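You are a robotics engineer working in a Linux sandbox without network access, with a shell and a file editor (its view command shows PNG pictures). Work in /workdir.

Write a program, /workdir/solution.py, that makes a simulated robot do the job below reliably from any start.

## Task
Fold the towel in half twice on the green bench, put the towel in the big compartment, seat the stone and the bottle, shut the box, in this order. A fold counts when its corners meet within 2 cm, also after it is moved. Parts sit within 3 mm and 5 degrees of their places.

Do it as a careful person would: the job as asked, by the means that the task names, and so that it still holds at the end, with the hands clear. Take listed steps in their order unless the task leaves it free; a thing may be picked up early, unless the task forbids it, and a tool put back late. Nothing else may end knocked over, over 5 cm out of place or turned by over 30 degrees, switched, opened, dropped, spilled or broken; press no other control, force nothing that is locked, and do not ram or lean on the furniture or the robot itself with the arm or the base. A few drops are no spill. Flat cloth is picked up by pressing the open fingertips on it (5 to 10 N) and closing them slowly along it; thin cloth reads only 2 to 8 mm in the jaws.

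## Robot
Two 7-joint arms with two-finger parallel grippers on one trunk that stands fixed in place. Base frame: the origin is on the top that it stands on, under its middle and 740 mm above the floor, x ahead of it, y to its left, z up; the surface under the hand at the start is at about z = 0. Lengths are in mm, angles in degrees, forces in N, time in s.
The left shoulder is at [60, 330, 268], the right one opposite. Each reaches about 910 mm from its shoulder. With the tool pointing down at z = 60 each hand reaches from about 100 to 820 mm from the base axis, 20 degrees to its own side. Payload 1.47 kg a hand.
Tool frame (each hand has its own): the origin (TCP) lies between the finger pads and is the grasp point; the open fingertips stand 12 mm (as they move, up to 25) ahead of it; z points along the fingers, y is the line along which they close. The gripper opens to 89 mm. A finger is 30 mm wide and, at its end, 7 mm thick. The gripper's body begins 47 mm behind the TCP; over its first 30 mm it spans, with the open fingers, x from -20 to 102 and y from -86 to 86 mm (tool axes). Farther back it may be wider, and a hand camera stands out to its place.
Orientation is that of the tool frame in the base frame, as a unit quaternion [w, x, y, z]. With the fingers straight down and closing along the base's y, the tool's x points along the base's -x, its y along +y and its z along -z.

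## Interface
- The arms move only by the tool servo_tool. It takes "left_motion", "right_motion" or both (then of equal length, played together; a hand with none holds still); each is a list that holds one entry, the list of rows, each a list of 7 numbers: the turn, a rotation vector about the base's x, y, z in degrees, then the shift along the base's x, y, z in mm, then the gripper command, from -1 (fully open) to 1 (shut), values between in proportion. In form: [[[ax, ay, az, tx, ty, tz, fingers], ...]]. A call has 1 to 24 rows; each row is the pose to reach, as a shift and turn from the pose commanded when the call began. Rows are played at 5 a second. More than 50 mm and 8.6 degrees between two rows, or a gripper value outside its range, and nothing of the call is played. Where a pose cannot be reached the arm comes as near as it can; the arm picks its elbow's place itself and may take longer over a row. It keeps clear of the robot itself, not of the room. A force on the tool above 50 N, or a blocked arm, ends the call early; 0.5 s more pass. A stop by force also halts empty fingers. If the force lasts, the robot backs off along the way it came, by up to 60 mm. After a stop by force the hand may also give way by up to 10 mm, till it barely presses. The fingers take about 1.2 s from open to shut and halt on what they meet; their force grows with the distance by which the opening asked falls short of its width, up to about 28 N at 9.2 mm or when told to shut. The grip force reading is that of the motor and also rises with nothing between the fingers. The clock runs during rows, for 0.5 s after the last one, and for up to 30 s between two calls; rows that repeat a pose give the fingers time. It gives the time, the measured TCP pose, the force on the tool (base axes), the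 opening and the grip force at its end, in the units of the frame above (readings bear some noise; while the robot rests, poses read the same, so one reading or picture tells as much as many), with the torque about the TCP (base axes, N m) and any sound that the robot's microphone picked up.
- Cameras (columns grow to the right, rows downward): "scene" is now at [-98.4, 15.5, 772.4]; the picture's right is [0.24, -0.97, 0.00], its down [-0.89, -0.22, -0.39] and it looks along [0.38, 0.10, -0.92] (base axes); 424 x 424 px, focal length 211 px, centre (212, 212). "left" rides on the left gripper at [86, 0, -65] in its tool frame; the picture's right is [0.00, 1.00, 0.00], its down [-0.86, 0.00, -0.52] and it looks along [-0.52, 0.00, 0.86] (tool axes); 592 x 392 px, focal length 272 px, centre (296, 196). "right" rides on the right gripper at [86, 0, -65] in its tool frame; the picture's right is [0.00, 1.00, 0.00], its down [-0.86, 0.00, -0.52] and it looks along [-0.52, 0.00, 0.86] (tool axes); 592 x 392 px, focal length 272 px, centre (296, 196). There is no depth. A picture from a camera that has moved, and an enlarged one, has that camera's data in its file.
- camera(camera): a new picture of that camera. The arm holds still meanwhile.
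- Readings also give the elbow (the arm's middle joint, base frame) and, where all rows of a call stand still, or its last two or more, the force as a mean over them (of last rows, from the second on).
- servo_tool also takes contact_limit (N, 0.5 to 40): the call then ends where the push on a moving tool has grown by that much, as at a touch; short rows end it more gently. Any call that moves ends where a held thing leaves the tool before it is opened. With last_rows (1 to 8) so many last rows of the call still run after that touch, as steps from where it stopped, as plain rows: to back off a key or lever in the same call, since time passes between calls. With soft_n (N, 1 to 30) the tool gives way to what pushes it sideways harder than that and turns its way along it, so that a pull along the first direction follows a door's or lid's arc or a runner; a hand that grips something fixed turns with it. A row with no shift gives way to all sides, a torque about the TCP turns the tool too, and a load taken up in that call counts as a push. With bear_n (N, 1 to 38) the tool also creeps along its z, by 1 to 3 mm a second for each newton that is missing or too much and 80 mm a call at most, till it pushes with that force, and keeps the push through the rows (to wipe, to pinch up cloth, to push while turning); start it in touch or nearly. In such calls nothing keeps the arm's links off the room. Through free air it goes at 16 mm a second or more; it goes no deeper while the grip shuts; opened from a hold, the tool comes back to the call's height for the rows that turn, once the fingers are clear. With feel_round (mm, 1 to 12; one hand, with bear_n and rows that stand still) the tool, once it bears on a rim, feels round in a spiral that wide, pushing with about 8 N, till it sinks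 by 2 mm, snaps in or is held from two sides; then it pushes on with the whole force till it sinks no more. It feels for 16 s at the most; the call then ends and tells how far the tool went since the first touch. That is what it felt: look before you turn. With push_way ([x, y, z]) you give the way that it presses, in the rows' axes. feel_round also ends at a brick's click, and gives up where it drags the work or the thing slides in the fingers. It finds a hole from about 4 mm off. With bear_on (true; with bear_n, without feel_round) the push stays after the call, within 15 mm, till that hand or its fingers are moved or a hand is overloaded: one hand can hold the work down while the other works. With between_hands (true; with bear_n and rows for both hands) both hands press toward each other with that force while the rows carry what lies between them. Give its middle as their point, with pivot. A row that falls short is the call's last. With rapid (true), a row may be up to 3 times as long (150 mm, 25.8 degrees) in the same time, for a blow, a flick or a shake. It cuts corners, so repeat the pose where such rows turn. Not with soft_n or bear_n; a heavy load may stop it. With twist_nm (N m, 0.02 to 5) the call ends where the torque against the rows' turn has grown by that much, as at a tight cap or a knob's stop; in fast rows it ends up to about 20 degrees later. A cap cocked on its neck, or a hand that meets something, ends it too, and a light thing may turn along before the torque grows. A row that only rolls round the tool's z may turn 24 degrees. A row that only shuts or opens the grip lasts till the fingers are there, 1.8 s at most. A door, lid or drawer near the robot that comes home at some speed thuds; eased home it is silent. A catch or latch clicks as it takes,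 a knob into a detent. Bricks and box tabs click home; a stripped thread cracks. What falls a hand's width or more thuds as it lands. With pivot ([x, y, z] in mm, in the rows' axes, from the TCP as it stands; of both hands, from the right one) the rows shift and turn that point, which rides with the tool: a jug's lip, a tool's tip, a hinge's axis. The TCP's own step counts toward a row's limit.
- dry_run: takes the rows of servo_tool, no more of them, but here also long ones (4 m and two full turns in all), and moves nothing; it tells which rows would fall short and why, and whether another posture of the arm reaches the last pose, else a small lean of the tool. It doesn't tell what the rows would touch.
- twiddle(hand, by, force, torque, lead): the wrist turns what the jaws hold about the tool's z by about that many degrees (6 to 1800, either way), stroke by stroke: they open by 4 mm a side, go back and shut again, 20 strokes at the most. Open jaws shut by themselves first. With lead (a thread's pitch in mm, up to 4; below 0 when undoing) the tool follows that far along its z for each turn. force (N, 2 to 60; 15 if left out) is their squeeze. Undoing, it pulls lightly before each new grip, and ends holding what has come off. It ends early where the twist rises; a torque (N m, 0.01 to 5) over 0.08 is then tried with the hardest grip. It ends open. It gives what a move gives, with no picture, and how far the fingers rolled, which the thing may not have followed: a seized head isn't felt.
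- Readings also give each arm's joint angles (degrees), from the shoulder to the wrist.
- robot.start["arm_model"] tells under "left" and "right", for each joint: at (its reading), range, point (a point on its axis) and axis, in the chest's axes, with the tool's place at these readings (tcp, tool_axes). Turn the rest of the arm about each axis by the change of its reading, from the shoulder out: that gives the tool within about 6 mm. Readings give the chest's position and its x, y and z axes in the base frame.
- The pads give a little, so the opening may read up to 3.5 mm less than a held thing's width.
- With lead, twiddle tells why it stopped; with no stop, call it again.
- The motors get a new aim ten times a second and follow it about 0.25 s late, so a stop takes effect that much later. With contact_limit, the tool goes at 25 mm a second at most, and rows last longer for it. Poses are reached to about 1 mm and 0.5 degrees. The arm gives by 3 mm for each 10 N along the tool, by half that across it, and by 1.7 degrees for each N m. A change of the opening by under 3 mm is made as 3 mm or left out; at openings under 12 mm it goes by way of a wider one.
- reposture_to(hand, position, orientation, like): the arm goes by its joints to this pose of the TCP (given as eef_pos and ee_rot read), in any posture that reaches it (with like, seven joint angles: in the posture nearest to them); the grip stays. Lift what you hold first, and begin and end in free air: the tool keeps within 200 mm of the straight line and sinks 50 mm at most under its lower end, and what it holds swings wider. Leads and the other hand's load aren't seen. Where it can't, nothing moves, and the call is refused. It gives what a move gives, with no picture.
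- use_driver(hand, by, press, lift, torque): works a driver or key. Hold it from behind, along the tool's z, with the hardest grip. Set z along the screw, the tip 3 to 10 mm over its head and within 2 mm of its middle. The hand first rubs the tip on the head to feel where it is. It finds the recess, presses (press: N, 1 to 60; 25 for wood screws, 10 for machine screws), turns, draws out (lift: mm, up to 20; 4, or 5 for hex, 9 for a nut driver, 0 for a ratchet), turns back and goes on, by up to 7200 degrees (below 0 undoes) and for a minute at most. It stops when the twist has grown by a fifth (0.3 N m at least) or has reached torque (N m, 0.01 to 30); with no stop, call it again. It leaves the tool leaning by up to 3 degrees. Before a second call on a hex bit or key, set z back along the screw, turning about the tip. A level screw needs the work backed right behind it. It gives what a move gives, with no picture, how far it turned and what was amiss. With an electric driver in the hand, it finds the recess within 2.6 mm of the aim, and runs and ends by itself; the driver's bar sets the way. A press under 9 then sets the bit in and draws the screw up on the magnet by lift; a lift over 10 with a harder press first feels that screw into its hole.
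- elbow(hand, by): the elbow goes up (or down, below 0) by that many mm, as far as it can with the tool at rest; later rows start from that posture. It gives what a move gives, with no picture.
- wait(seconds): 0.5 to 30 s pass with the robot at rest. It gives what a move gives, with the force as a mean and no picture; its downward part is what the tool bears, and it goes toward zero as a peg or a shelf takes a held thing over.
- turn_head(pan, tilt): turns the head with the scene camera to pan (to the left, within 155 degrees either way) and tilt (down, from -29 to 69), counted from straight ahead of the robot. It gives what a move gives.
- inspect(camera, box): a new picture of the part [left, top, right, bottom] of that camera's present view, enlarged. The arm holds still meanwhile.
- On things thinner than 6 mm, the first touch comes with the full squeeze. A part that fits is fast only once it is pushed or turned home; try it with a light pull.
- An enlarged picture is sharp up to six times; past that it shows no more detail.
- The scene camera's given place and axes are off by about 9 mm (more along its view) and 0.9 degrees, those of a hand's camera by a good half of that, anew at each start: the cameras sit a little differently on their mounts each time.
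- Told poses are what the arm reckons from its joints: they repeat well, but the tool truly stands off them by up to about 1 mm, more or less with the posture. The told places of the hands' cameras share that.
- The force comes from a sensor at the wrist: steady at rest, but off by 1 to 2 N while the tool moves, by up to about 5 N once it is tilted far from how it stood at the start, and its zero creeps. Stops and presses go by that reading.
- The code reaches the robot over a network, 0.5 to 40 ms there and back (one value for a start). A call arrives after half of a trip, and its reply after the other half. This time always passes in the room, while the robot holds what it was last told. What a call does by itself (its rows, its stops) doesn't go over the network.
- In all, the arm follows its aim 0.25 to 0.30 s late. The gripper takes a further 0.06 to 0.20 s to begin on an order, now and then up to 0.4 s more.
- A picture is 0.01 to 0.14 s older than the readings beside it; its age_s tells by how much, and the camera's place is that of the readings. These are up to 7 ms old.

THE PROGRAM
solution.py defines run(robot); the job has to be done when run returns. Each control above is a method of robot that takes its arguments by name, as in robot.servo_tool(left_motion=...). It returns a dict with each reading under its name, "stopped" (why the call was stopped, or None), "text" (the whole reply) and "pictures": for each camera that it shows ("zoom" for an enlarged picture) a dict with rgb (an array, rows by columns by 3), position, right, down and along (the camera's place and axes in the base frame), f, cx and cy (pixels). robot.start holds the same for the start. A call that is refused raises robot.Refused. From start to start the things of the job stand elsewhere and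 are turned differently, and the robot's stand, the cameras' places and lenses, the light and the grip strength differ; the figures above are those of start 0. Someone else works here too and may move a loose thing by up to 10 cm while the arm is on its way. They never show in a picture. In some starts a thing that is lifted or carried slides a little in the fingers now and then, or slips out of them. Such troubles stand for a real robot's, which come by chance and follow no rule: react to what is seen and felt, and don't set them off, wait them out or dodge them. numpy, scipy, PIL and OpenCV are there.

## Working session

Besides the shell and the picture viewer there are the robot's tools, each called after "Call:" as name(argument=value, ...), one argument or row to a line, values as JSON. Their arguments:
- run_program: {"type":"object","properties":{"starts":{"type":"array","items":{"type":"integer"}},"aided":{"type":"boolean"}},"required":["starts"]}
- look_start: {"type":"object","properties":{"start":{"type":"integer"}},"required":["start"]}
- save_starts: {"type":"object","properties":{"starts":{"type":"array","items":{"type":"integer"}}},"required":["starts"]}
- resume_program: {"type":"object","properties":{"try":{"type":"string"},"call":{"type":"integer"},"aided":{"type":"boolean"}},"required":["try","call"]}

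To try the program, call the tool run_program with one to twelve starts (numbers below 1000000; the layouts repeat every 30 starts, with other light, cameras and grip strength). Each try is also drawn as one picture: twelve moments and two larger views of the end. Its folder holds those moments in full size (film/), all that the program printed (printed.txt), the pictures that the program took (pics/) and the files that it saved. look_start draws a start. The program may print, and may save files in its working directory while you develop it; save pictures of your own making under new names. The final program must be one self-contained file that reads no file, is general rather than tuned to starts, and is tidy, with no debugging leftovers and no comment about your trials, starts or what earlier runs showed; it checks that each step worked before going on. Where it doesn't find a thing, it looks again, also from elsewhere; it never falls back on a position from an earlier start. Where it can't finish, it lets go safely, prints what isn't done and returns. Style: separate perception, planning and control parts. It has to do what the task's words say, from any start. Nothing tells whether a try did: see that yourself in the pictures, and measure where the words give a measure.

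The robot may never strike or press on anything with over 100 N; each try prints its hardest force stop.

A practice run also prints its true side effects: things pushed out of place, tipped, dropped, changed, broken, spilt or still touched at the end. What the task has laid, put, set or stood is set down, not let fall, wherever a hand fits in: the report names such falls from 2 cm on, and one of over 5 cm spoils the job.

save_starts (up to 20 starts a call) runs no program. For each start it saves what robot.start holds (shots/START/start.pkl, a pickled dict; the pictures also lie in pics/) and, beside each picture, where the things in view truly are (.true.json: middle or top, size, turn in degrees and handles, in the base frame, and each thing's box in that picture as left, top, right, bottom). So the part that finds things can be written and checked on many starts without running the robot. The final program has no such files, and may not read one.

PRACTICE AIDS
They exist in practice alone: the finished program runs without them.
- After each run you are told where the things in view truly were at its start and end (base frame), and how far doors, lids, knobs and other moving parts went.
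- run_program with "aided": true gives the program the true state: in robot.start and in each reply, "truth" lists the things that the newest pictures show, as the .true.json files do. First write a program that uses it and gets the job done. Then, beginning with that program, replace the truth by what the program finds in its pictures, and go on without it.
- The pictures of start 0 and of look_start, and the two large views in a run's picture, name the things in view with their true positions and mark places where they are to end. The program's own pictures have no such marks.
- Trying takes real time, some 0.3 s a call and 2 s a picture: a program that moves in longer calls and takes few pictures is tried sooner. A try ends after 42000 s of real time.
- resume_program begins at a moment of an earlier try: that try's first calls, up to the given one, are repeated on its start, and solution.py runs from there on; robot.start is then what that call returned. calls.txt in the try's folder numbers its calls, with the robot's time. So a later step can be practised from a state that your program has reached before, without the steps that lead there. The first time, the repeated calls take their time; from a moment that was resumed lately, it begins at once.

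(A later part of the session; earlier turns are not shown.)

```bash
cd /workdir && cat src/e_arm.py | sed -n 1,220p
```

```text
# ======================================================================================
# Planning: the arms and the room
# ======================================================================================

JOINT_SIGNS = {"left": np.array([-1, 1, -1, 1, -1, 1, -1]), "right": np.ones(7)}
JOINT_LOW = np.array([-175, -116, -175, -3, -175, -95, -175])
JOINT_HIGH = np.array([175, 118, 175, 181, 175, 178, 175])
LINKS = np.array([[0, 0, 0], [0, 0, 0], [52.5, 0, 293], [-77.5, 0, 342.5], [0, 0, 0], [-76, 0, 97], [0, 0, 150]])
# Spheres round the links: joint, place in that joint's axes, radius.
ARM_SPHERES = [(1, (0, 55, 0), 55), (1, (0, -55, 0), 55), (1, (0, 0, 100), 80), (1, (0, 0, 200), 58),
               (2, (52, 50, 293), 50), (2, (52, -50, 293), 50), (2, (15, 0, 260), 58),
               (3, (-77, 0, 60), 58), (3, (-77, 0, 150), 48), (3, (-77, 0, 240), 55),
               (5, (0, 35, 0), 44), (5, (0, -35, 0), 44), (5, (-76, 0, 0), 42), (5, (-76, 0, 60), 42),
               (6, (0, 14, 30), 40), (6, (0, -14, 30), 40), (6, (0, 25, 76), 29), (6, (0, -25, 76), 29),
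               (6, (-86, 0, 85), 22), (6, (42, 0, 53), 22), (6, (0, 0, 125), 20), (6, (0, 0, 158), 17)]
SPHERE_JOINTS = np.array([sphere[0] for sphere in ARM_SPHERES])
SPHERE_PLACES = np.array([sphere[1] for sphere in ARM_SPHERES], float)
SPHERE_RADII = np.array([sphere[2] for sphere in ARM_SPHERES], float)
WRIST_SPHERES = slice(9, 16)
# The fixed parts of the robot, as upright or leaning rods: foot, head, radius.
POSTS = [((60, 330, 0), (60, 330, 268), 50), ((60, -330, 0), (60, -330, 268), 50),
         ((0, 0, 0), (0, 0, 30), 46), ((0, 0, 60), (-162, 0, 730), 24)]


def gripper_points(opening):
    """Points on the skin of the fingers, their linkage, the gripper's body and its camera, in tool axes."""
    tip, half = tip_length(opening), opening / 2
    side = [(14, half + 6, tip), (15, half + 12.5, tip - 10), (15, half + 12.5, tip - 28), (15, half + 15, tip - 45),
            (12, half + 30, tip - 54), (12, 50 + 0.4 * opening, -38), (26, 50, -47), (26, 0, -47)]
    points = [(x * sx, y * sy, z) for x, y, z in side for sx in (-1, 0, 1) for sy in (-1, 1)]
    points += [(x, y, -49) for x in (70, 102) for y in (-16, 16)]
    return np.stack([np.stack(np.broadcast_arrays(*point, tip)[:3], -1) for point in points], -2)


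def arm_chain(hand, joints):
    """Origins and axes of the seven joints, and the tool's pose, for any array of postures."""
    joints = np.asarray(joints, float)
    origin, frame = np.broadcast_to(SHOULDER[hand], joints.shape[:-1] + (3,)), np.eye(3)
    origins, frames = [], []
    for index in range(7):
        frame = frame @ turn(2 - index % 2, joints[..., index])
        origins.append(origin)
        frames.append(frame)
        origin = origin + frame @ LINKS[index]
    return np.stack(origins, -2), np.stack(frames, -3), Pose(origin, frame * [-1, -1, 1])


def arm_spheres(hand, joints):
    origins, frames, _ = arm_chain(hand, joints)
    return origins[..., SPHERE_JOINTS, :] + (frames[..., SPHERE_JOINTS, :, :] @ SPHERE_PLACES[..., None])[..., 0]


def upright_posture(hand, pose):
    """Joint angles with the elbow straight up for any array of poses; NaN where the arm is too short."""
    point = np.asarray(pose.point, float)
    ahead = np.broadcast_to(pose.axes[..., 2], point.shape)
    flange = point - 247.0 * ahead - SHOULDER[hand]
    upper, lower = norm(LINKS[2]), norm(LINKS[3])
    forearm = outward = unit(flange * [1, 1, 0])
    with np.errstate(invalid="ignore"):
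        for last in [False] * 13 + [True]:
            offset = unit(forearm - ahead * (forearm * ahead).sum(-1, keepdims=True))
            wrist = flange - offset * np.where((offset * outward).sum(-1, keepdims=True) > -0.3, 76.0, -76.0)
            span = norm(wrist)
            cosines = np.stack([(upper ** 2 + span ** 2 - lower ** 2) / (2 * upper * span),
                                (lower ** 2 + span ** 2 - upper ** 2) / (2 * lower * span)])
            bends = np.degrees(np.arccos(cosines if last else cosines.clip(-1, 1)))
            slope = np.degrees(np.arctan2(norm(wrist[..., :2]), wrist[..., 2]))
            swing, lift, reach = heading(wrist), slope - bends[0] - 10.16, slope + bends[1] + 12.75
            frame = turn(2, swing) @ turn(1, reach)
            forearm = frame[..., 2]
        rest = np.swapaxes(frame, -1, -2) @ (pose.axes * [-1, -1, 1])
        bent = np.sign((offset * (flange - wrist)).sum(-1, keepdims=True))
        joints = np.stack([swing, lift, 0 * swing, reach - lift, heading(bent * rest[..., 2]),
                           bent[..., 0] * np.degrees(np.arccos(rest[..., 2, 2].clip(-1, 1))),
                           heading(bent * rest[..., 2, :] * [-1, 1, 1])], -1)
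        return np.where(norm(arm_chain(hand, joints)[2].point - point)[..., None] < 1.0, joints, np.nan)


def follow(hand, joints, poses):
    """The postures that the arm goes through along rows: it moves its joints as little as it can."""
    joints, postures = np.array(joints, float), []
    for pose in poses:
        for _ in range(3):
            origins, frames, tool = arm_chain(hand, joints)
            axes = np.array([frames[index][:, 2 - index % 2] for index in range(7)])
            jacobian = np.vstack([np.cross(axes, tool.point - origins).T / 1000, axes.T])
            error = np.r_[(pose.point - tool.point) / 1000, np.radians(turn_vector(pose.axes @ tool.axes.T))]
            step = jacobian.T @ np.linalg.solve(jacobian @ jacobian.T + 1e-5 * np.eye(6), error)
            joints = joints + np.degrees(step.clip(-0.3, 0.3))
        reached = norm(arm_chain(hand, joints)[2].point - pose.point) < 3.0
        postures.append(joints if reached else joints * np.nan)
    return np.array(postures)


def joint_slack(joints):
    return np.nan_to_num(np.minimum(joints - JOINT_LOW, JOINT_HIGH - joints).min(-1), nan=-90.0)


def arms_gap(joints):
    left, right = (arm_spheres(hand, joints[hand]) for hand in HANDS)
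    squares = (left ** 2).sum(-1)[..., None] + (right ** 2).sum(-1)[..., None, :] - 2 * left @ np.swapaxes(right, -1, -2)
    gaps = np.sqrt(np.abs(squares)) - (SPHERE_RADII[:, None] + SPHERE_RADII)
    return np.nan_to_num(gaps.min((-1, -2)), nan=-99.0)


def room_gap(hand, joints, walls):
    """Least distance of the arm from the walls (point, inward normal) and from the robot's fixed parts."""
    spheres = arm_spheres(hand, joints)
    gaps = [((spheres[..., :2] - point) @ normal - SPHERE_RADII).min(-1) for point, normal in walls]
    for foot, head, radius in POSTS:
        rod = np.subtract(head, foot)
        own = norm(np.subtract(head, SHOULDER[hand])) < 1
        chosen = SPHERE_JOINTS >= 5 if own else SPHERE_JOINTS >= 0
        offsets = spheres[..., chosen, :] - foot
        along = (offsets @ rod / (rod @ rod)).clip(0, 1)[..., None]
        gaps.append((norm(offsets - along * rod) - radius - SPHERE_RADII[chosen]).min(-1))
    return np.nan_to_num(np.min(gaps, axis=0), nan=-99.0)


def reach_slack(joints):
    """How much farther the arm could stretch."""
    return np.nan_to_num(649.0 * (1 - np.cos(np.radians(joints[..., 3] - 22.9) / 2)) - 3.0, nan=-99.0)


def things_gap(pose, local_points, prisms):
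    """Least distance from the prisms of points that ride with the tool."""
    points = pose.point[..., None, :] + local_points @ np.swapaxes(pose.axes, -1, -2)
    gap = np.full(points.shape[:-2], 999.0)
    for prism in prisms:
        gap = np.minimum(gap, np.maximum(prism.distance(points), points[..., 2] - prism.height).min(-1))
    return np.nan_to_num(gap, nan=-99.0)


def straight(start, goal, step=45.0, count=None):
    """Poses on the straight way from `start` (left out) to `goal`."""
    shift, twist = goal.point - start.point, turn_vector(goal.axes @ start.axes.T)
    count = count or int(max(1, np.ceil(norm(shift) / step), np.ceil(norm(twist) / 8.0)))
    return [Pose(start.point + shift * part, turn_matrix(twist * part) @ start.axes)
            for part in np.arange(1, count + 1) / count]
```

```bash
cd /workdir && python3 -c "import mujoco; print(mujoco.__version__)"; nproc; free -g | head -2
```

```text
3.10.0
2
               total        used        free      shared  buff/cache   available
Mem:               3           0           3           0           0           3
```

```bash
cd /workdir && ls runs/050_start19 | head -20; for r in $(ls runs | grep -E "^0(1[1-9]|2[0-9]|3[0-2])_start19"); do echo "## $r: $(tail -n 2 runs/$r/printed.txt | tr '\n' '|' | cut -c1-210)"; done
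```

```text
calls.txt
film
film.png
pics
printed.txt
s020.pkl
solution.py
strip.png
v001.pkl
v009.pkl
v012.pkl
v014.pkl
v017.pkl
v020.pkl
## 011_start19:    towel  [[325.0, -82.0, 1.0], [246.0, -214.0, 5.0], [378.0, -259.0, 37.0], [531.0, -96.0, 3.0]] open 0.46 top 46.0 {}|   towel  [[325.0, -82.0, 1.0], [246.0, -214.0, 5.0], [379.0, -270.0, 32.0], [543.0, -90.0
## 012_start19:     raise Trouble(self.reply["stopped"] or "the arm did not reach its posture")|lib.Trouble: stopped (left hand): the force on the tool passed its limit at 186 N (the readings are from after the stop); the comm
## 013_start19:     raise (Slipped if "left the" in stopped or "slip" in stopped else Trouble)(stopped or "out of reach")|lib.Trouble: out of reach|
## 014_start19:    towel  [[512.0, -365.0, 29.0], [250.0, -341.0, 1.0], [291.0, -39.0, 1.0], [534.0, -100.0, 8.0]] open 0.89 top 29.0 {}|   towel  [[555.0, -372.0, 4.0], [251.0, -341.0, 1.0], [291.0, -39.0, 1.0], [575.0, -98.0
## 015_start19:            ^^^^^^|AssertionError: ('goal gap', np.float64(-28.46463005585062))|
## 016_start19:    towel released [[539.0, -381.0, 1.0], [255.0, -344.0, 1.0], [301.0, -43.0, 1.0], [592.0, -106.0, 16.0]] open 0.95 top 16.0 {}|   towel  [[539.0, -381.0, 1.0], [255.0, -344.0, 1.0], [301.0, -43.0, 1.0], [592.
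## 017_start19:    towel  [[556.0, -359.0, 1.0], [255.0, -314.0, 1.0], [436.0, -200.0, 3.0], [468.0, -223.0, 20.0]] open 0.48 top 37.0 {}|[214, 162]|
## 018_start19:    towel  [[530.0, -377.0, 1.0], [526.0, -365.0, 21.0], [546.0, -64.0, 22.0], [561.0, -80.0, 10.0]] open 0.5 top 22.0 {}|[13, 22]|
## 019_start19:    towel  [[278.0, -352.0, 1.0], [290.0, -352.0, 3.0], [327.0, -50.0, 1.0], [369.0, -82.0, 1.0]] open 0.5 top 18.0 {}|[array([12.,  0.,  2.]), array([-42.,  32.,   0.])]|
## 020_start19: [array([10.,  9., 13.]), array([-3., 12.,  7.])]|   towel  [[537.0, -377.0, 1.0], [547.0, -368.0, 14.0], [561.0, -66.0, 15.0], [564.0, -78.0, 8.0]] open 0.51 top 16.0 {}|
## 021_start19:    towel  [[454.0, -370.0, 1.0], [456.0, -363.0, 14.0], [479.0, -62.0, 15.0], [483.0, -73.0, 9.0]] open 0.51 top 16.0 {}|[array([ 2.,  7., 13.]), array([-4., 11.,  6.])]|
## 022_start19:  [ 1.  -3.2 16.8]| [ 5.  -5.2  1.8]]|
## 023_start19:  [ -9.2 -54.2  -1. ]| [ 11.8 155.8   3. ]]|
## 024_start19:    towel released [[462.0, -358.0, 1.0], [458.0, -356.0, 12.0], [474.0, -69.0, 31.0], [468.0, -83.0, 12.0]] open 0.48 top 31.0 {}|[array([-4.,  2., 11.]), array([ 6., 14., 19.])]|
## 025_start19:  [-6.2 -8.8 -3.8]| [-6.2 14.2  2.2]]|
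## 026_start19:    towel  [[252.0, -169.0, 1.0], [263.0, -168.0, 3.0], [307.0, 118.0, 14.0], [342.0, 94.0, 13.0]] open 0.5 top 24.0 {}|[array([11.,  1.,  2.]), array([-35.,  24.,   1.])]|
## 027_start19:  [  9.8 -30.8 -15.2]]|{'towel': {'name': 'towel', 'centre': [216.0, -563.0, 25.0], 'corners': [[292.0, -509.0, 7.0], [176.0, -491.0, 44.0], [183.0, -647.0, 16.0], [278.0, -628.0, 13.0]], 'top_z': 76.0, 'own_cor
## 028_start19:  [  5.2 -10.    9.2]]|[hang] t202.9 real 76 r:[ 330.  -158.2  251.4] F[-0.3 -0.2 -0.2] w4.3 g27.8 []|
## 029_start19:  [ 12.   -7.5   8. ]]|   towel  [[288.0, -493.0, 7.0], [292.0, -501.0, 7.0], [296.0, -497.0, 50.0], [308.0, -507.0, 32.0]] open 0.23 top 50.0 {}|
## 030_start19:  [ 17.5  24.5  -5.5]]|   towel  [[246.0, -553.0, 7.0], [233.0, -627.0, 14.0], [294.0, -514.0, 22.0], [281.0, -532.0, 7.0]] open 0.21 top 105.0 {}|
## 031_start19:  [-26.2  -4.5  -2.5]]|   towel  [[174.0, -668.0, 7.0], [224.0, -556.0, 12.0], [157.0, -633.0, 27.0], [150.0, -625.0, 12.0]] open 0.26 top 38.0 {}|
## 032_start19:    towel  [[353.0, -108.0, 1.0], [339.0, -147.0, 1.0], [375.0, -110.0, 8.0], [382.0, -120.0, 1.0]] open 0.21 top 45.0 {}|[[-9.0, 13.0, -2.0], [-23.0, -26.0, -2.0], [13.0, 11.0, 5.0], [20.0, 1.0, -2.0]]|
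```

```bash
cd /workdir && cat src/h_control.py
```

```text
# ======================================================================================
# Control
# ======================================================================================

class Arms:
    """Moves the arms and keeps the last readings and the commanded poses."""

    ROWS_PER_CALL = 21

    def __init__(self, robot):
        self.robot = robot
        self.reply = robot.start
        self.aim = {hand: self.pose(hand) for hand in HANDS}
        self.opening = {hand: min(self.width(hand) + 0.1, FULL_OPENING) for hand in HANDS}
        self.refused = []

    def pose(self, hand):
        w, x, y, z = self.reply[f"{hand}_ee_rot"]
        return Pose(np.array(self.reply[f"{hand}_eef_pos"], float), Rotation.from_quat([x, y, z, w]).as_matrix())

    def joints(self, hand):
        return np.array(self.reply[f"{hand}_joint angles"], float) * JOINT_SIGNS[hand]

    def width(self, hand):
        return float(self.reply[f"{hand}_grip_width"])

    def force(self, hand):
        return np.array(self.reply[f"{hand}_wrist_force"], float)

    def load(self, hand):
        """The force on the tool and the moment about its origin, in N and N mm."""
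        return np.array([self.reply[f"{hand}_wrist_force"], self.reply[f"{hand}_moment"]], float) * [[1], [1000]]

    def _rows(self, hand, poses, openings):
        """The rows for these poses; a hand that has fallen behind catches up over several of them."""
        aim, last, rows = self.aim[hand], self.aim[hand], []
        for pose, opening in zip(poses, openings):
            shift, swing = pose.point - last.point, turn_vector(pose.axes @ last.axes.T)
            part = 1 / max(1.0, norm(shift) / 49.0, norm(swing) / 8.5)
            last = Pose(last.point + part * shift, turn_matrix(part * swing) @ last.axes)
            rows.append([*turn_vector(last.axes @ aim.axes.T), *(last.point - aim.point), np.clip(1 - 2 * opening / FULL_OPENING, -1, 1)])
        return [np.array(rows).tolist()]

    def play(self, paths, openings=None, lenient=False, **options):
        """Plays a list of poses for each given hand. Returns whether a touch that was asked for ended it.

        With `lenient` the hands go on when something leaves their fingers or they fall a little short of a pose.
        """
        count = max(len(path) for path in paths.values())
        paths = {hand: list(path) + [path[-1]] * (count - len(path)) for hand, path in paths.items()}
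        grips = {hand: np.broadcast_to((openings or self.opening)[hand], count) for hand in paths}
        first = 0
        while first < count:
            part = slice(first, min(first + self.ROWS_PER_CALL, count))
            motions = {f"{hand}_motion": self._rows(hand, paths[hand][part], grips[hand][part]) for hand in paths}
            try:
                self.reply = self.robot.servo_tool(**motions, **options)
            except self.robot.Refused as refusal:
                raise Trouble(f"a move was refused: {refusal}")
            stopped = self.reply["stopped"] or ""
            hitch = re.search(r"row (\d+).*left the tool", stopped) if stopped else re.search(r"out of reach.*?row (\d+)", self.reply["text"])
            first = min(first + max(int(hitch[1]), 1), part.stop) if hitch else part.stop
            for hand in paths:
                self.opening[hand] = float(grips[hand][first - 1])
                lost = stopped or hitch or "bear_n" in options or "soft_n" in options
                self.aim[hand] = self.pose(hand) if lost else paths[hand][first - 1]
            if "as much as was asked" in stopped or "feel_round" in options:
                return True
            near = all(norm(self.pose(hand).point - paths[hand][first - 1].point) < (80 if stopped else 30) for hand in paths)
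            if (stopped or hitch) and not (lenient and hitch and near):
                raise Trouble(stopped or "out of reach")
        return False

    def move(self, goals, step=45.0, settle=0, **options):
        """Takes the given hands on straight ways to their goals, all arriving together."""
        count = max(len(straight(self.aim[hand], goal, step)) for hand, goal in goals.items())
        return self.play({hand: straight(self.aim[hand], goal, count=count) + [goal] * settle
                          for hand, goal in goals.items()}, **options)

    def shift(self, hand, shift, **options):
        return self.move({hand: self.aim[hand].shifted(shift)}, **options)

    def settle(self, hand, goal):
        """Moves to `goal` and takes up what the arm falls short of it."""
        self.move({hand: goal}, settle=1)
        pose = self.pose(hand)
        self.move({hand: Pose(2 * goal.point - pose.point, goal.axes @ pose.axes.T @ goal.axes)}, settle=1)

    def grip(self, openings, rows=1):
        ramps = {hand: np.linspace(self.opening[hand], opening, rows + 1)[1:] for hand, opening in openings.items()}
        self.play({hand: [self.aim[hand]] * rows for hand in openings}, ramps, lenient=True)

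    def open(self, hand):
        if self.opening[hand] < FULL_OPENING - 0.5:
            self.grip({hand: FULL_OPENING})

    def reposture(self, hand, joints):
        pose = arm_chain(hand, joints)[2]
        x, y, z, w = Rotation.from_matrix(pose.axes).as_quat()
        try:
            self.reply = self.robot.reposture_to(hand=hand, position=pose.point.tolist(), orientation=[w, x, y, z],
                                                 like=(joints * JOINT_SIGNS[hand]).tolist())
        except self.robot.Refused as refusal:
            self.refused.append((hand, joints))
            raise Trouble(f"a posture was refused: {refusal}")
        arrived = norm(self.pose(hand).point - pose.point) < 4.0
        self.aim[hand] = pose if arrived else self.pose(hand)
        if self.reply["stopped"] or not arrived:
            raise Trouble(self.reply["stopped"] or "the arm did not reach its posture")

    def wait(self, seconds):
        self.reply = self.robot.wait(seconds=seconds)


class Eyes:
    """Takes the pictures and learns how the cameras sit on their mounts."""

    def __init__(self, arms):
        self.arms = arms
        self.mounts = {name: [] for name in (*HANDS, "scene")}
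        self.last = {}

    def _view(self, name, picture):
        mount = np.median(self.mounts[name], axis=0) if self.mounts[name] else np.zeros(6)
        return View(picture, mount, self.last[name].bench_tint if name in self.last else None)

    def look(self, name):
        view = self._view(name, self.arms.robot.camera(camera=name)["pictures"][name])
        if name in HANDS and self.arms.width(name) > FULL_OPENING - 1 and len(self.mounts[name]) < 7:
            mount = hand_camera_mount(view, self.arms.pose(name), self.arms.width(name))
            if mount is not None:
                self.mounts[name].append(mount)
                view = view.mounted(np.median(self.mounts[name], axis=0))
        self.last[name] = view
        return view

    def enlarge(self, name, points):
        """A new picture of that part of a camera's last view in which these points lie."""
        whole = self.last[name]
        pixels, size = whole.project(points), np.array(whole.rgb.shape[1::-1])
        sides = size * min((np.ptp(pixels, axis=0) / size).max(), 1.0)
        first = ((pixels.min(0) + pixels.max(0) - sides) / 2).clip(0, size - sides)
        box = [int(value) for value in (*first, *(first + sides))]
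        return self._view(name, self.arms.robot.inspect(camera=name, box=box)["pictures"]["zoom"])


class Workplace:
    """Keeps what is known about the bench and takes the hands safely about it."""

    def __init__(self, robot):
        self.arms = Arms(robot)
        self.eyes = Eyes(self.arms)
        self.bench = self.wall = self.towel = None
        self.things = {}

    @property
    def room(self):
        prisms = {name: thing.prism for name, thing in self.things.items()}
        if self.towel is not None:
            prisms["towel"] = self.towel.prism
        point, normal = self.wall
        return Room(self.bench, [(point + normal * (20.0 if self.eyes.mounts["scene"] else 50.0), normal)], prisms,
                    self.arms.refused)

    def go(self, hand, joints, load=None):
        arms = self.arms
        room = self.room.without(load.name) if load else self.room
        points = arms.pose(hand).inward(load.skin) if load else None

        def gap_of(postures):
            return posture_gap(hand, postures, room, arms.joints(other(hand)), arms.width(hand), points)

        if np.abs(joints - arms.joints(hand)).max() > 1.0:
            route = find_route(hand, arms.joints(hand), joints, gap_of, room)
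            if route is None:
                arms.refused.append((hand, joints))
                raise Trouble(f"no clear way for the {hand} arm")
            for posture in route:
                arms.reposture(hand, posture)

    def travel(self, hand, pose, load=None):
        joints = upright_posture(hand, pose)
        if joint_slack(joints) < 0:
            raise Trouble(f"the {hand} arm cannot take that pose")
        self.go(hand, joints, load)

    def rise(self, *hands):
        """Takes the hands up from the bench, round whatever part of the robot is over them."""
        for _ in range(3):
            low = {hand: self.arms.aim[hand].at(125.0) for hand in hands if self.arms.aim[hand].point[2] < 115.0}
            try:
                return low and self.arms.move(low)
            except Trouble:
                for hand in low:
                    self._give_way(hand)

    def rest(self, *hands):
        """Takes the hands out of the way; where one is in the other's way, it parts them first."""
        self.rise(*hands)
        order = sorted(hands, key=lambda hand: norm(self.arms.aim[hand].point - SHOULDER[hand]))
        for tries_left in range(5, -1, -1):
            try:
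                for hand in order:
                    self.go(hand, resting_posture(hand))
                return
            except Trouble:
                self.arms.refused[:] = [(arm, joints) for arm, joints in self.arms.refused if (joints != resting_posture(arm)).any()]
                if not tries_left:
                    raise
                self._give_way(hand)
                order = [other(hand), hand]

    def _give_way(self, hand):
        """Rights a hand and shifts it a little, the way that gives its arm the most room."""
        arms, aim = self.arms, self.arms.aim[hand]
        axes = turn_matrix(35 * np.cross(UP, aim.axes[:, 2])) @ aim.axes
        goals = [Pose(aim.point + 40 * unit(way), axes) for way in itertools.product((-1, 0, 1), (-1, 0, 1), (0, 1))]
        postures = np.array([follow(hand, arms.joints(hand), [goal])[0] for goal in goals])
        margins = np.minimum(arm_margin(hand, postures, self.room.without("towel").with_open_box(), arms.width(hand)),
                             arms_gap({hand: postures, other(hand): arms.joints(other(hand))}) - 33)
        with contextlib.suppress(Trouble):
            arms.move({hand: goals[margins.argmax()]}, step=15.0, lenient=True)

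    def _aim_camera(self, target, distance, avoid=None):
        """Points a hand's camera at a target from well away from the point `avoid`. Returns the hand, or None."""
        for hand in sorted(HANDS * 2, key=lambda hand: abs(norm(target - SHOULDER[hand]) - 480)):
            joints = looking_posture(hand, target, distance, self.room, self.arms.joints(hand), avoid)
            if joints is not None:
                self.rest(other(hand))
                self.rise(hand)
                with contextlib.suppress(Trouble):
                    self.go(hand, joints)
                    self.arms.open(hand)
                    return hand
        self.rest(*HANDS)
        return None

    def look_at(self, target, distance=340.0, avoid=None):
        hand = self._aim_camera(target, distance, avoid)
        return self.eyes.look(hand) if hand else self.eyes.enlarge("scene", target + drum(200, 0, 40))

    def scan(self, points, distance):
        """Three enlarged pictures of some points from a row of places, and then one of all that is round them."""
        arms, target = self.arms, (points.min(0) + points.max(0)) / 2
        hand = self._aim_camera(target, distance) or self._aim_camera(target, 400.0)
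        if hand is None:
            raise Trouble("no hand gets a look at the towel")
        whole, start = self.eyes.look(hand), arms.aim[hand]
        shifts = np.linspace(-0.38, 0.38, 11)[:, None] * distance * start.axes[:, 1]
        ends = []
        for way in (shifts[5::-1], shifts[5:]):
            postures = follow(hand, arms.joints(hand), [start.shifted(shift) for shift in way])
            gaps = posture_gap(hand, postures, self.room, arms.joints(other(hand)))
            ends.append(way[np.cumprod(np.minimum(posture_margin(hand, postures, self.room), gaps - 10)[1:] > 0).sum()])
        views = []
        for shift in np.linspace(*ends, 3)[[0, 2, 1]]:
            arms.move({hand: start.shifted(shift)}, settle=2, lenient=True)
            views.append(self.eyes.enlarge(hand, points - shift))
        return views + [whole]

    def _note(self, views, names):
        """Notes where the views show the named things."""
        found = [find_thing(view, name, self.bench) for view in views for name in names]
        for thing, _ in sorted(found, key=lambda match: -match[1]):
            if thing and thing.name not in self.things and all(
                    known.prism.distance(thing.centre) > 0 for known in self.things.values()):
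                self.things[thing.name] = turn_insert_ahead(views, thing) if thing.name == "box" else thing

    def search(self, names, looks):
        """Looks for things anew: with the head, then with the hands wherever the bare bench has not been seen."""
        for name in names:
            self.things.pop(name, None)
        self.rest(*HANDS)
        views = overview = [self.eyes.enlarge("scene", at_height(self.bench.outward((along, 0.0)), 0.0) + drum(330, 0, 40))
                            for along in (-290.0, 0.0, 290.0)]
        unseen = replace(self.bench, size=np.subtract(self.bench.size, 60)).lattice(20)
        for looks_left in range(looks, -1, -1):
            self._note(views, [name for name in names if name not in self.things])
            for view in views:
                points = at_height(unseen, 0.0)
                unseen = unseen[(view.sample(view.material("bench"), view.project(points)) < 0.5) | (view.pixel_size(points) > 2.4)]
            hidden = unseen[self.room.without("towel").clearance(unseen) > 12]
            if set(names) <= set(self.things) or not len(hidden) or not looks_left:
                break
            near = norm(hidden[:, None] - hidden) < 130
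            spot = hidden[near[near.sum(1).argmax()]].mean(0)
            views = [self.look_at(at_height(spot, 0.0))]
            unseen = unseen[norm(unseen - spot) > 110]
        return overview

    def measure(self, name):
        """Looks at a thing from near by; searches the bench, the box and the lid if it is not where it was."""
        if name not in self.things or not self._look_round(self.things[name]):
            last = self.things.get(name)
            self.search([name], 10)
            guesses = [self.things[name]] if name in self.things else []
            guesses += [Thing(name, standing(prism.centre, last.yaw if last else 0.0))
                        for prism in self.room.without(name, "stone", "bottle").prisms.values()]
            if not any(self._look_round(guess) for guess in guesses):
                raise Trouble(f"the {name} was not found")
        return self.things[name]

    def _look_round(self, guess):
        """Looks for a thing near a guess, from two sides if need be. Returns whether it is found."""
        name, target = guess.name, at_height(guess.centre, 20.0)
        distance = 340.0 if name in ("box", "lid") else 270.0
        views = []
        for _ in range(2):
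            views.append(self.look_at(target, distance, views[0].pose.point if views else None))
            if self.recognise(views[-1], guess):
                return True
        thing = name != "box" and locate_roughly(views, name, guess.centre, guess.yaw)
        if thing:
            self.things[name] = thing
        return bool(thing)

    def recognise(self, view, guess):
        """Notes where a view shows a thing lying on the bare bench near a guess. Returns whether it does."""
        name = guess.name
        thing, support = fit_thing([view], name, (*guess.centre, guess.yaw), standing if guess.upright else lying)
        if support < 0.6 or not looks_right(view, thing):
            thing, _ = find_thing(view, name, disc(guess.centre, 250.0))
        others = self.room.without(name, "towel", "stone", "bottle").prisms.values() if name != "box" else ()
        if thing is None or any(prism.distance(thing.prism.lattice(20)).min() < -6 for prism in others):
            return False
        self.things[name] = turn_insert_ahead([view], thing) if name == "box" else thing
        return True

    def find_towel(self, near=None):
        """Looks at the towel till nearly all of its outline has been seen against the bench, and then scans it."""
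        if near is None:
            self.rest(*HANDS)
            near = Towel([self.eyes.look("scene")], self.bench).prism.centre
        views = []
        for _ in range(3):
            views.append(self.look_at(at_height(near, 0.0), 500.0, views[-1].pose.point if views else None))
            self.towel = Towel(views, self.bench)
            if (~self.towel.free).sum() < 60:
                break
            near = (self.towel.prism.centre + self.towel.outline[~self.towel.free].mean(0)) / 2
        self._note(views, [name for name in SEATS if name not in self.things])
        rim = self.towel.outline + 25 * unit(self.towel.outline - self.towel.prism.centre)
        distance = np.clip(1.15 * norm(np.array(self.towel.prism.size)), 360.0, 500.0)
        self.towel = Towel(self.scan(at_height(rim, 5.0), distance) + views * (len(views) > 1), self.bench)
        return self.towel

    def _learn_mount(self, hand):
        """Shows a hand's camera its open fingers before one background after another."""
        self.arms.open(hand)
        for wrist in (0.0, 100.0, -100.0, 50.0, -50.0):
            if len(self.eyes.mounts[hand]) < 3:
                self.go(hand, np.r_[resting_posture(hand)[:6], wrist])
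                self.eyes.look(hand)
        self.rest(hand)

    def survey(self):
        self.arms.reply = self.arms.robot.turn_head(pan=0.0, tilt=62.0)
        self.bench, self.wall = find_bench(self.eyes.look("scene"))
        self.rest(*HANDS)
        for hand in HANDS:
            self._learn_mount(hand)
        self.arms.reply = self.arms.robot.turn_head(pan=float(self.bench.centre[1] / 15), tilt=62.0)
        self.bench, self.wall = find_bench(self.eyes.look("scene"))
        overview = self.search(["box", "lid"], 5)
        self.eyes.mounts["scene"] = [scene_camera_mount(overview, [self.measure("lid"), self.measure("box")])]
        self.eyes.last["scene"] = self.eyes.last["scene"].mounted(self.eyes.mounts["scene"][0])
        self.bench, self.wall = find_bench(self.eyes.last["scene"])
        self.search(["stone", "bottle"], 5)
```

```bash
cd /workdir && cat > dev/e30.py <<'E'
def land_halve(robot):
    place, (_, st) = restore(robot, '110_start19/s064.pkl'); arms = place.arms; jaws, state = pickle.load(open('/workdir/runs/110_start19/held.pkl', 'rb'))
    f = mk(place, tuple(Jaw(**j) for j in jaws)); f.state = state; span = f.span
    for h in HANDS: arms.opening[h] = 0.
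    def S(a, z, t=0.): s = widened(HALVE.state(st, a, z), span); s[:, 4] = t; return s
    left, right = (f._see(hand).corner_near(tips[:2], tips[2], 95.0) for hand, tips in zip(f.hands, HALVE.tips(st)))
    st = np.r_[(left.point + right.point) / 2, st[2] + wrap(heading(left_of(right.point - left.point)) - st[2])]
    f._glide([S(46, 35), S(31, 7)], 14., settle=1); f._release(HALVE); f._glide([S(30., 90., 0.)], 30.); f.let_go()
    place.towel = Towel([place.look_at(at_height(HALVE.middle(st), 0.), 450.)], place.bench); tw('halve', st)
    return place, f, st
def run(robot):
  try:
    V = pop_variant(); place, f, st = land_halve(robot); arms = place.arms
    hold = [h for h in folded_holds(place.towel, HALVE, st) if h.stroke.side == V.get('end', 1)][0]; side = hold.stroke.side
    edge = placed(hold.bites[0], -BITE_DEPTH, side * (V.get('off', 25.) - 75.)); W = V.get('W', 70.); tilt = V.get('tilt', 3.)
    def S(a, z, t=tilt, w=W): return np.r_[placed(edge, a + w / 2), z, t][None]
    out = []
    for jaw in [Jaw(h, -side) for h in HANDS] + [Jaw(h, side) for h in HANDS]:
        q = upright_posture(jaw.hand, jaw.pose(S(0, 0)[0]))
        if not np.isnan(q).any() and way_margin((jaw,), {jaw.hand: q}, [S(0, 0), S(30, 60)], place.room.without('towel')) > 0: break
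    f.stance = (jaw,); hand = jaw.hand; print(jaw, side); over(place, f, S(-10, 0)[:, :3], W)
    keep(place, HALVE, st); pickle.dump((vars(jaw), f.state, edge), open('at.pkl', 'wb')); print('calls', _S['calls'])
    for path in V['paths']:
        f._glide([S(-10, 30)], 20., settle=3); f._glide([S(-10, -2)], 4., contact_limit=3.)
        f._play([S(-10, 2.)] * 4, bear_n=3.)
        z0 = 2. + (arms.pose(hand).point - jaw.pose(f.state[0], W).point)[2]; f._play([S(-10, z0 - 0.5)] * 2)
        d = f._see(hand).edge_ahead(edge, 14.); edge = placed(edge, d); print('z0', round(z0, 1), 'edge', round(d, 1), 'F', arms.force(hand))
        for part in path:
            f._play([S(a, z0 + z, *r) for a, z, *r in part]); place.eyes.last[hand] = place.eyes.look(hand)
            p = arms.pose(hand).outward([0, -jaw.side * 0 , tip_length(W)]); L = Rect(edge[:2], edge[2], (0, 0)).inward(p)
            zoom(place, hand, at_height(placed(edge, part[-1][0] + 15)[:2], 8.), 45., f'{part[-1]} {L[0] - W / 2:.1f} {p[2] - z0:.1f}'); tw(str(part[-1]), edge)
        f._glide([S(-10, 30)], 20.)
  except Exception: print(traceback.format_exc()[-300:])
E
python3 dev/build.py dev/tail.py dev/res.py dev/side.py dev/e10.py dev/e21.py dev/e30.py && python3 - <<'E'
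import json
json.dump([dict(paths=[[[(-4,-.5),(0,-.5)],[(3,-.5)],[(8,-.5)],[(9,2),(11,6),(13,10)],[(18,16),(24,18)]], [[(-4,-.5),(0,-.3),(3,.5),(6,3),(10,9),(15,14)]], [[(-2,-.5),(2,-.3),(5,.5),(8,3),(12,9),(17,14)]], [[(0,-.5),(4,-.3),(7,.5),(10,3),(14,9),(19,14)]]])], open('dev/queue.json','w'))
E
```

```text
(no output)
```

Call:
resume_program(
  try="110_start19",
  call=160,
  aided=true,
)

```text
start 19: the program ran to its end; ended at 477 s after 65 calls; force stops 0; side effects: none; picture: runs/114_start19/film.png
truly, at the start (base frame, mm): towel middle [291.0, -171.0, 14.0], its own corners [[273.0, -173.0, 1.0], [237.0, -217.0, 13.0], [243.0, -240.0, 10.0], [372.0, -79.0, 1.0]], 30% lying open; green bench top [314.0, -164.0, 0.0], turned -87.0 degrees; cleaning kit box middle [255.0, -574.0, 31.0], turned -89.0 degrees; oilstone middle [37.0, 219.0, 13.0], turned 171.0 degrees; dropper bottle middle [377.0, -21.0, 23.0], turned -50.0 degrees; kit box lid middle [258.0, 199.0, 20.0], turned 176.0 degrees
truly, at the end (base frame, mm): towel middle [342.0, -113.0, 7.0], its own corners [[253.0, -188.0, 7.0], [269.0, -182.0, 9.0], [447.0, -216.0, 3.0], [448.0, -217.0, 1.0]], 43% lying open; green bench top [314.0, -164.0, 0.0], turned -87.0 degrees; big compartment top [224.0, -575.0, 6.0], turned -89.0 degrees; cleaning kit box middle [255.0, -574.0, 31.0], turned -89.0 degrees; oilstone middle [37.0, 219.0, 13.0], turned 171.0 degrees; dropper bottle middle [532.0, -574.0, 14.0], turned -85.0 degrees; kit box lid middle [258.0, 199.0, 20.0], turned 176.0 degrees
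halve top 18 [[1,153,1],[-2,146,1],[2,-146,3],[3,-148,1]] 8 301
Jaw(hand='left', side=-1, lean=0.0) 1
calls 17
z0 2.3 edge 0.1 F [0.7 1.4 4.9]
[0, -0.5] top 18 [[8,-24,7],[20,-25,4],[301,-24,4],[303,-23,2]] 12 295
[3, -0.5] top 18 [[9,-25,7],[23,-26,2],[301,-24,4],[303,-23,2]] 15 294
[8, -0.5] top 19 [[13,-28,7],[28,-28,2],[301,-24,3],[303,-23,2]] 16 290
[13, 10] top 24 [[20,-32,6],[33,-30,3],[301,-24,3],[303,-23,2]] 13 283
[24, 18] top 23 [[18,-31,5],[30,-31,3],[301,-24,3],[303,-23,2]] 12 285
z0 2.0 edge 8.9 F [0.3 0.6 4. ]
[15, 14] top 34 [[31,-38,6],[44,-35,3],[292,-24,3],[294,-23,1]] 13 263
z0 2.2 edge 16.5 F [0.3 0.2 3.7]
[17, 14] top 41 [[45,-45,6],[58,-39,3],[278,-22,3],[280,-23,1]] 14 236
z0 2.6 edge 18.2 F [ 0.4 -0.2  3. ]
[19, 14] top 55 [[67,-50,7],[81,-40,9],[261,-22,3],[262,-23,1]] 17 197
```

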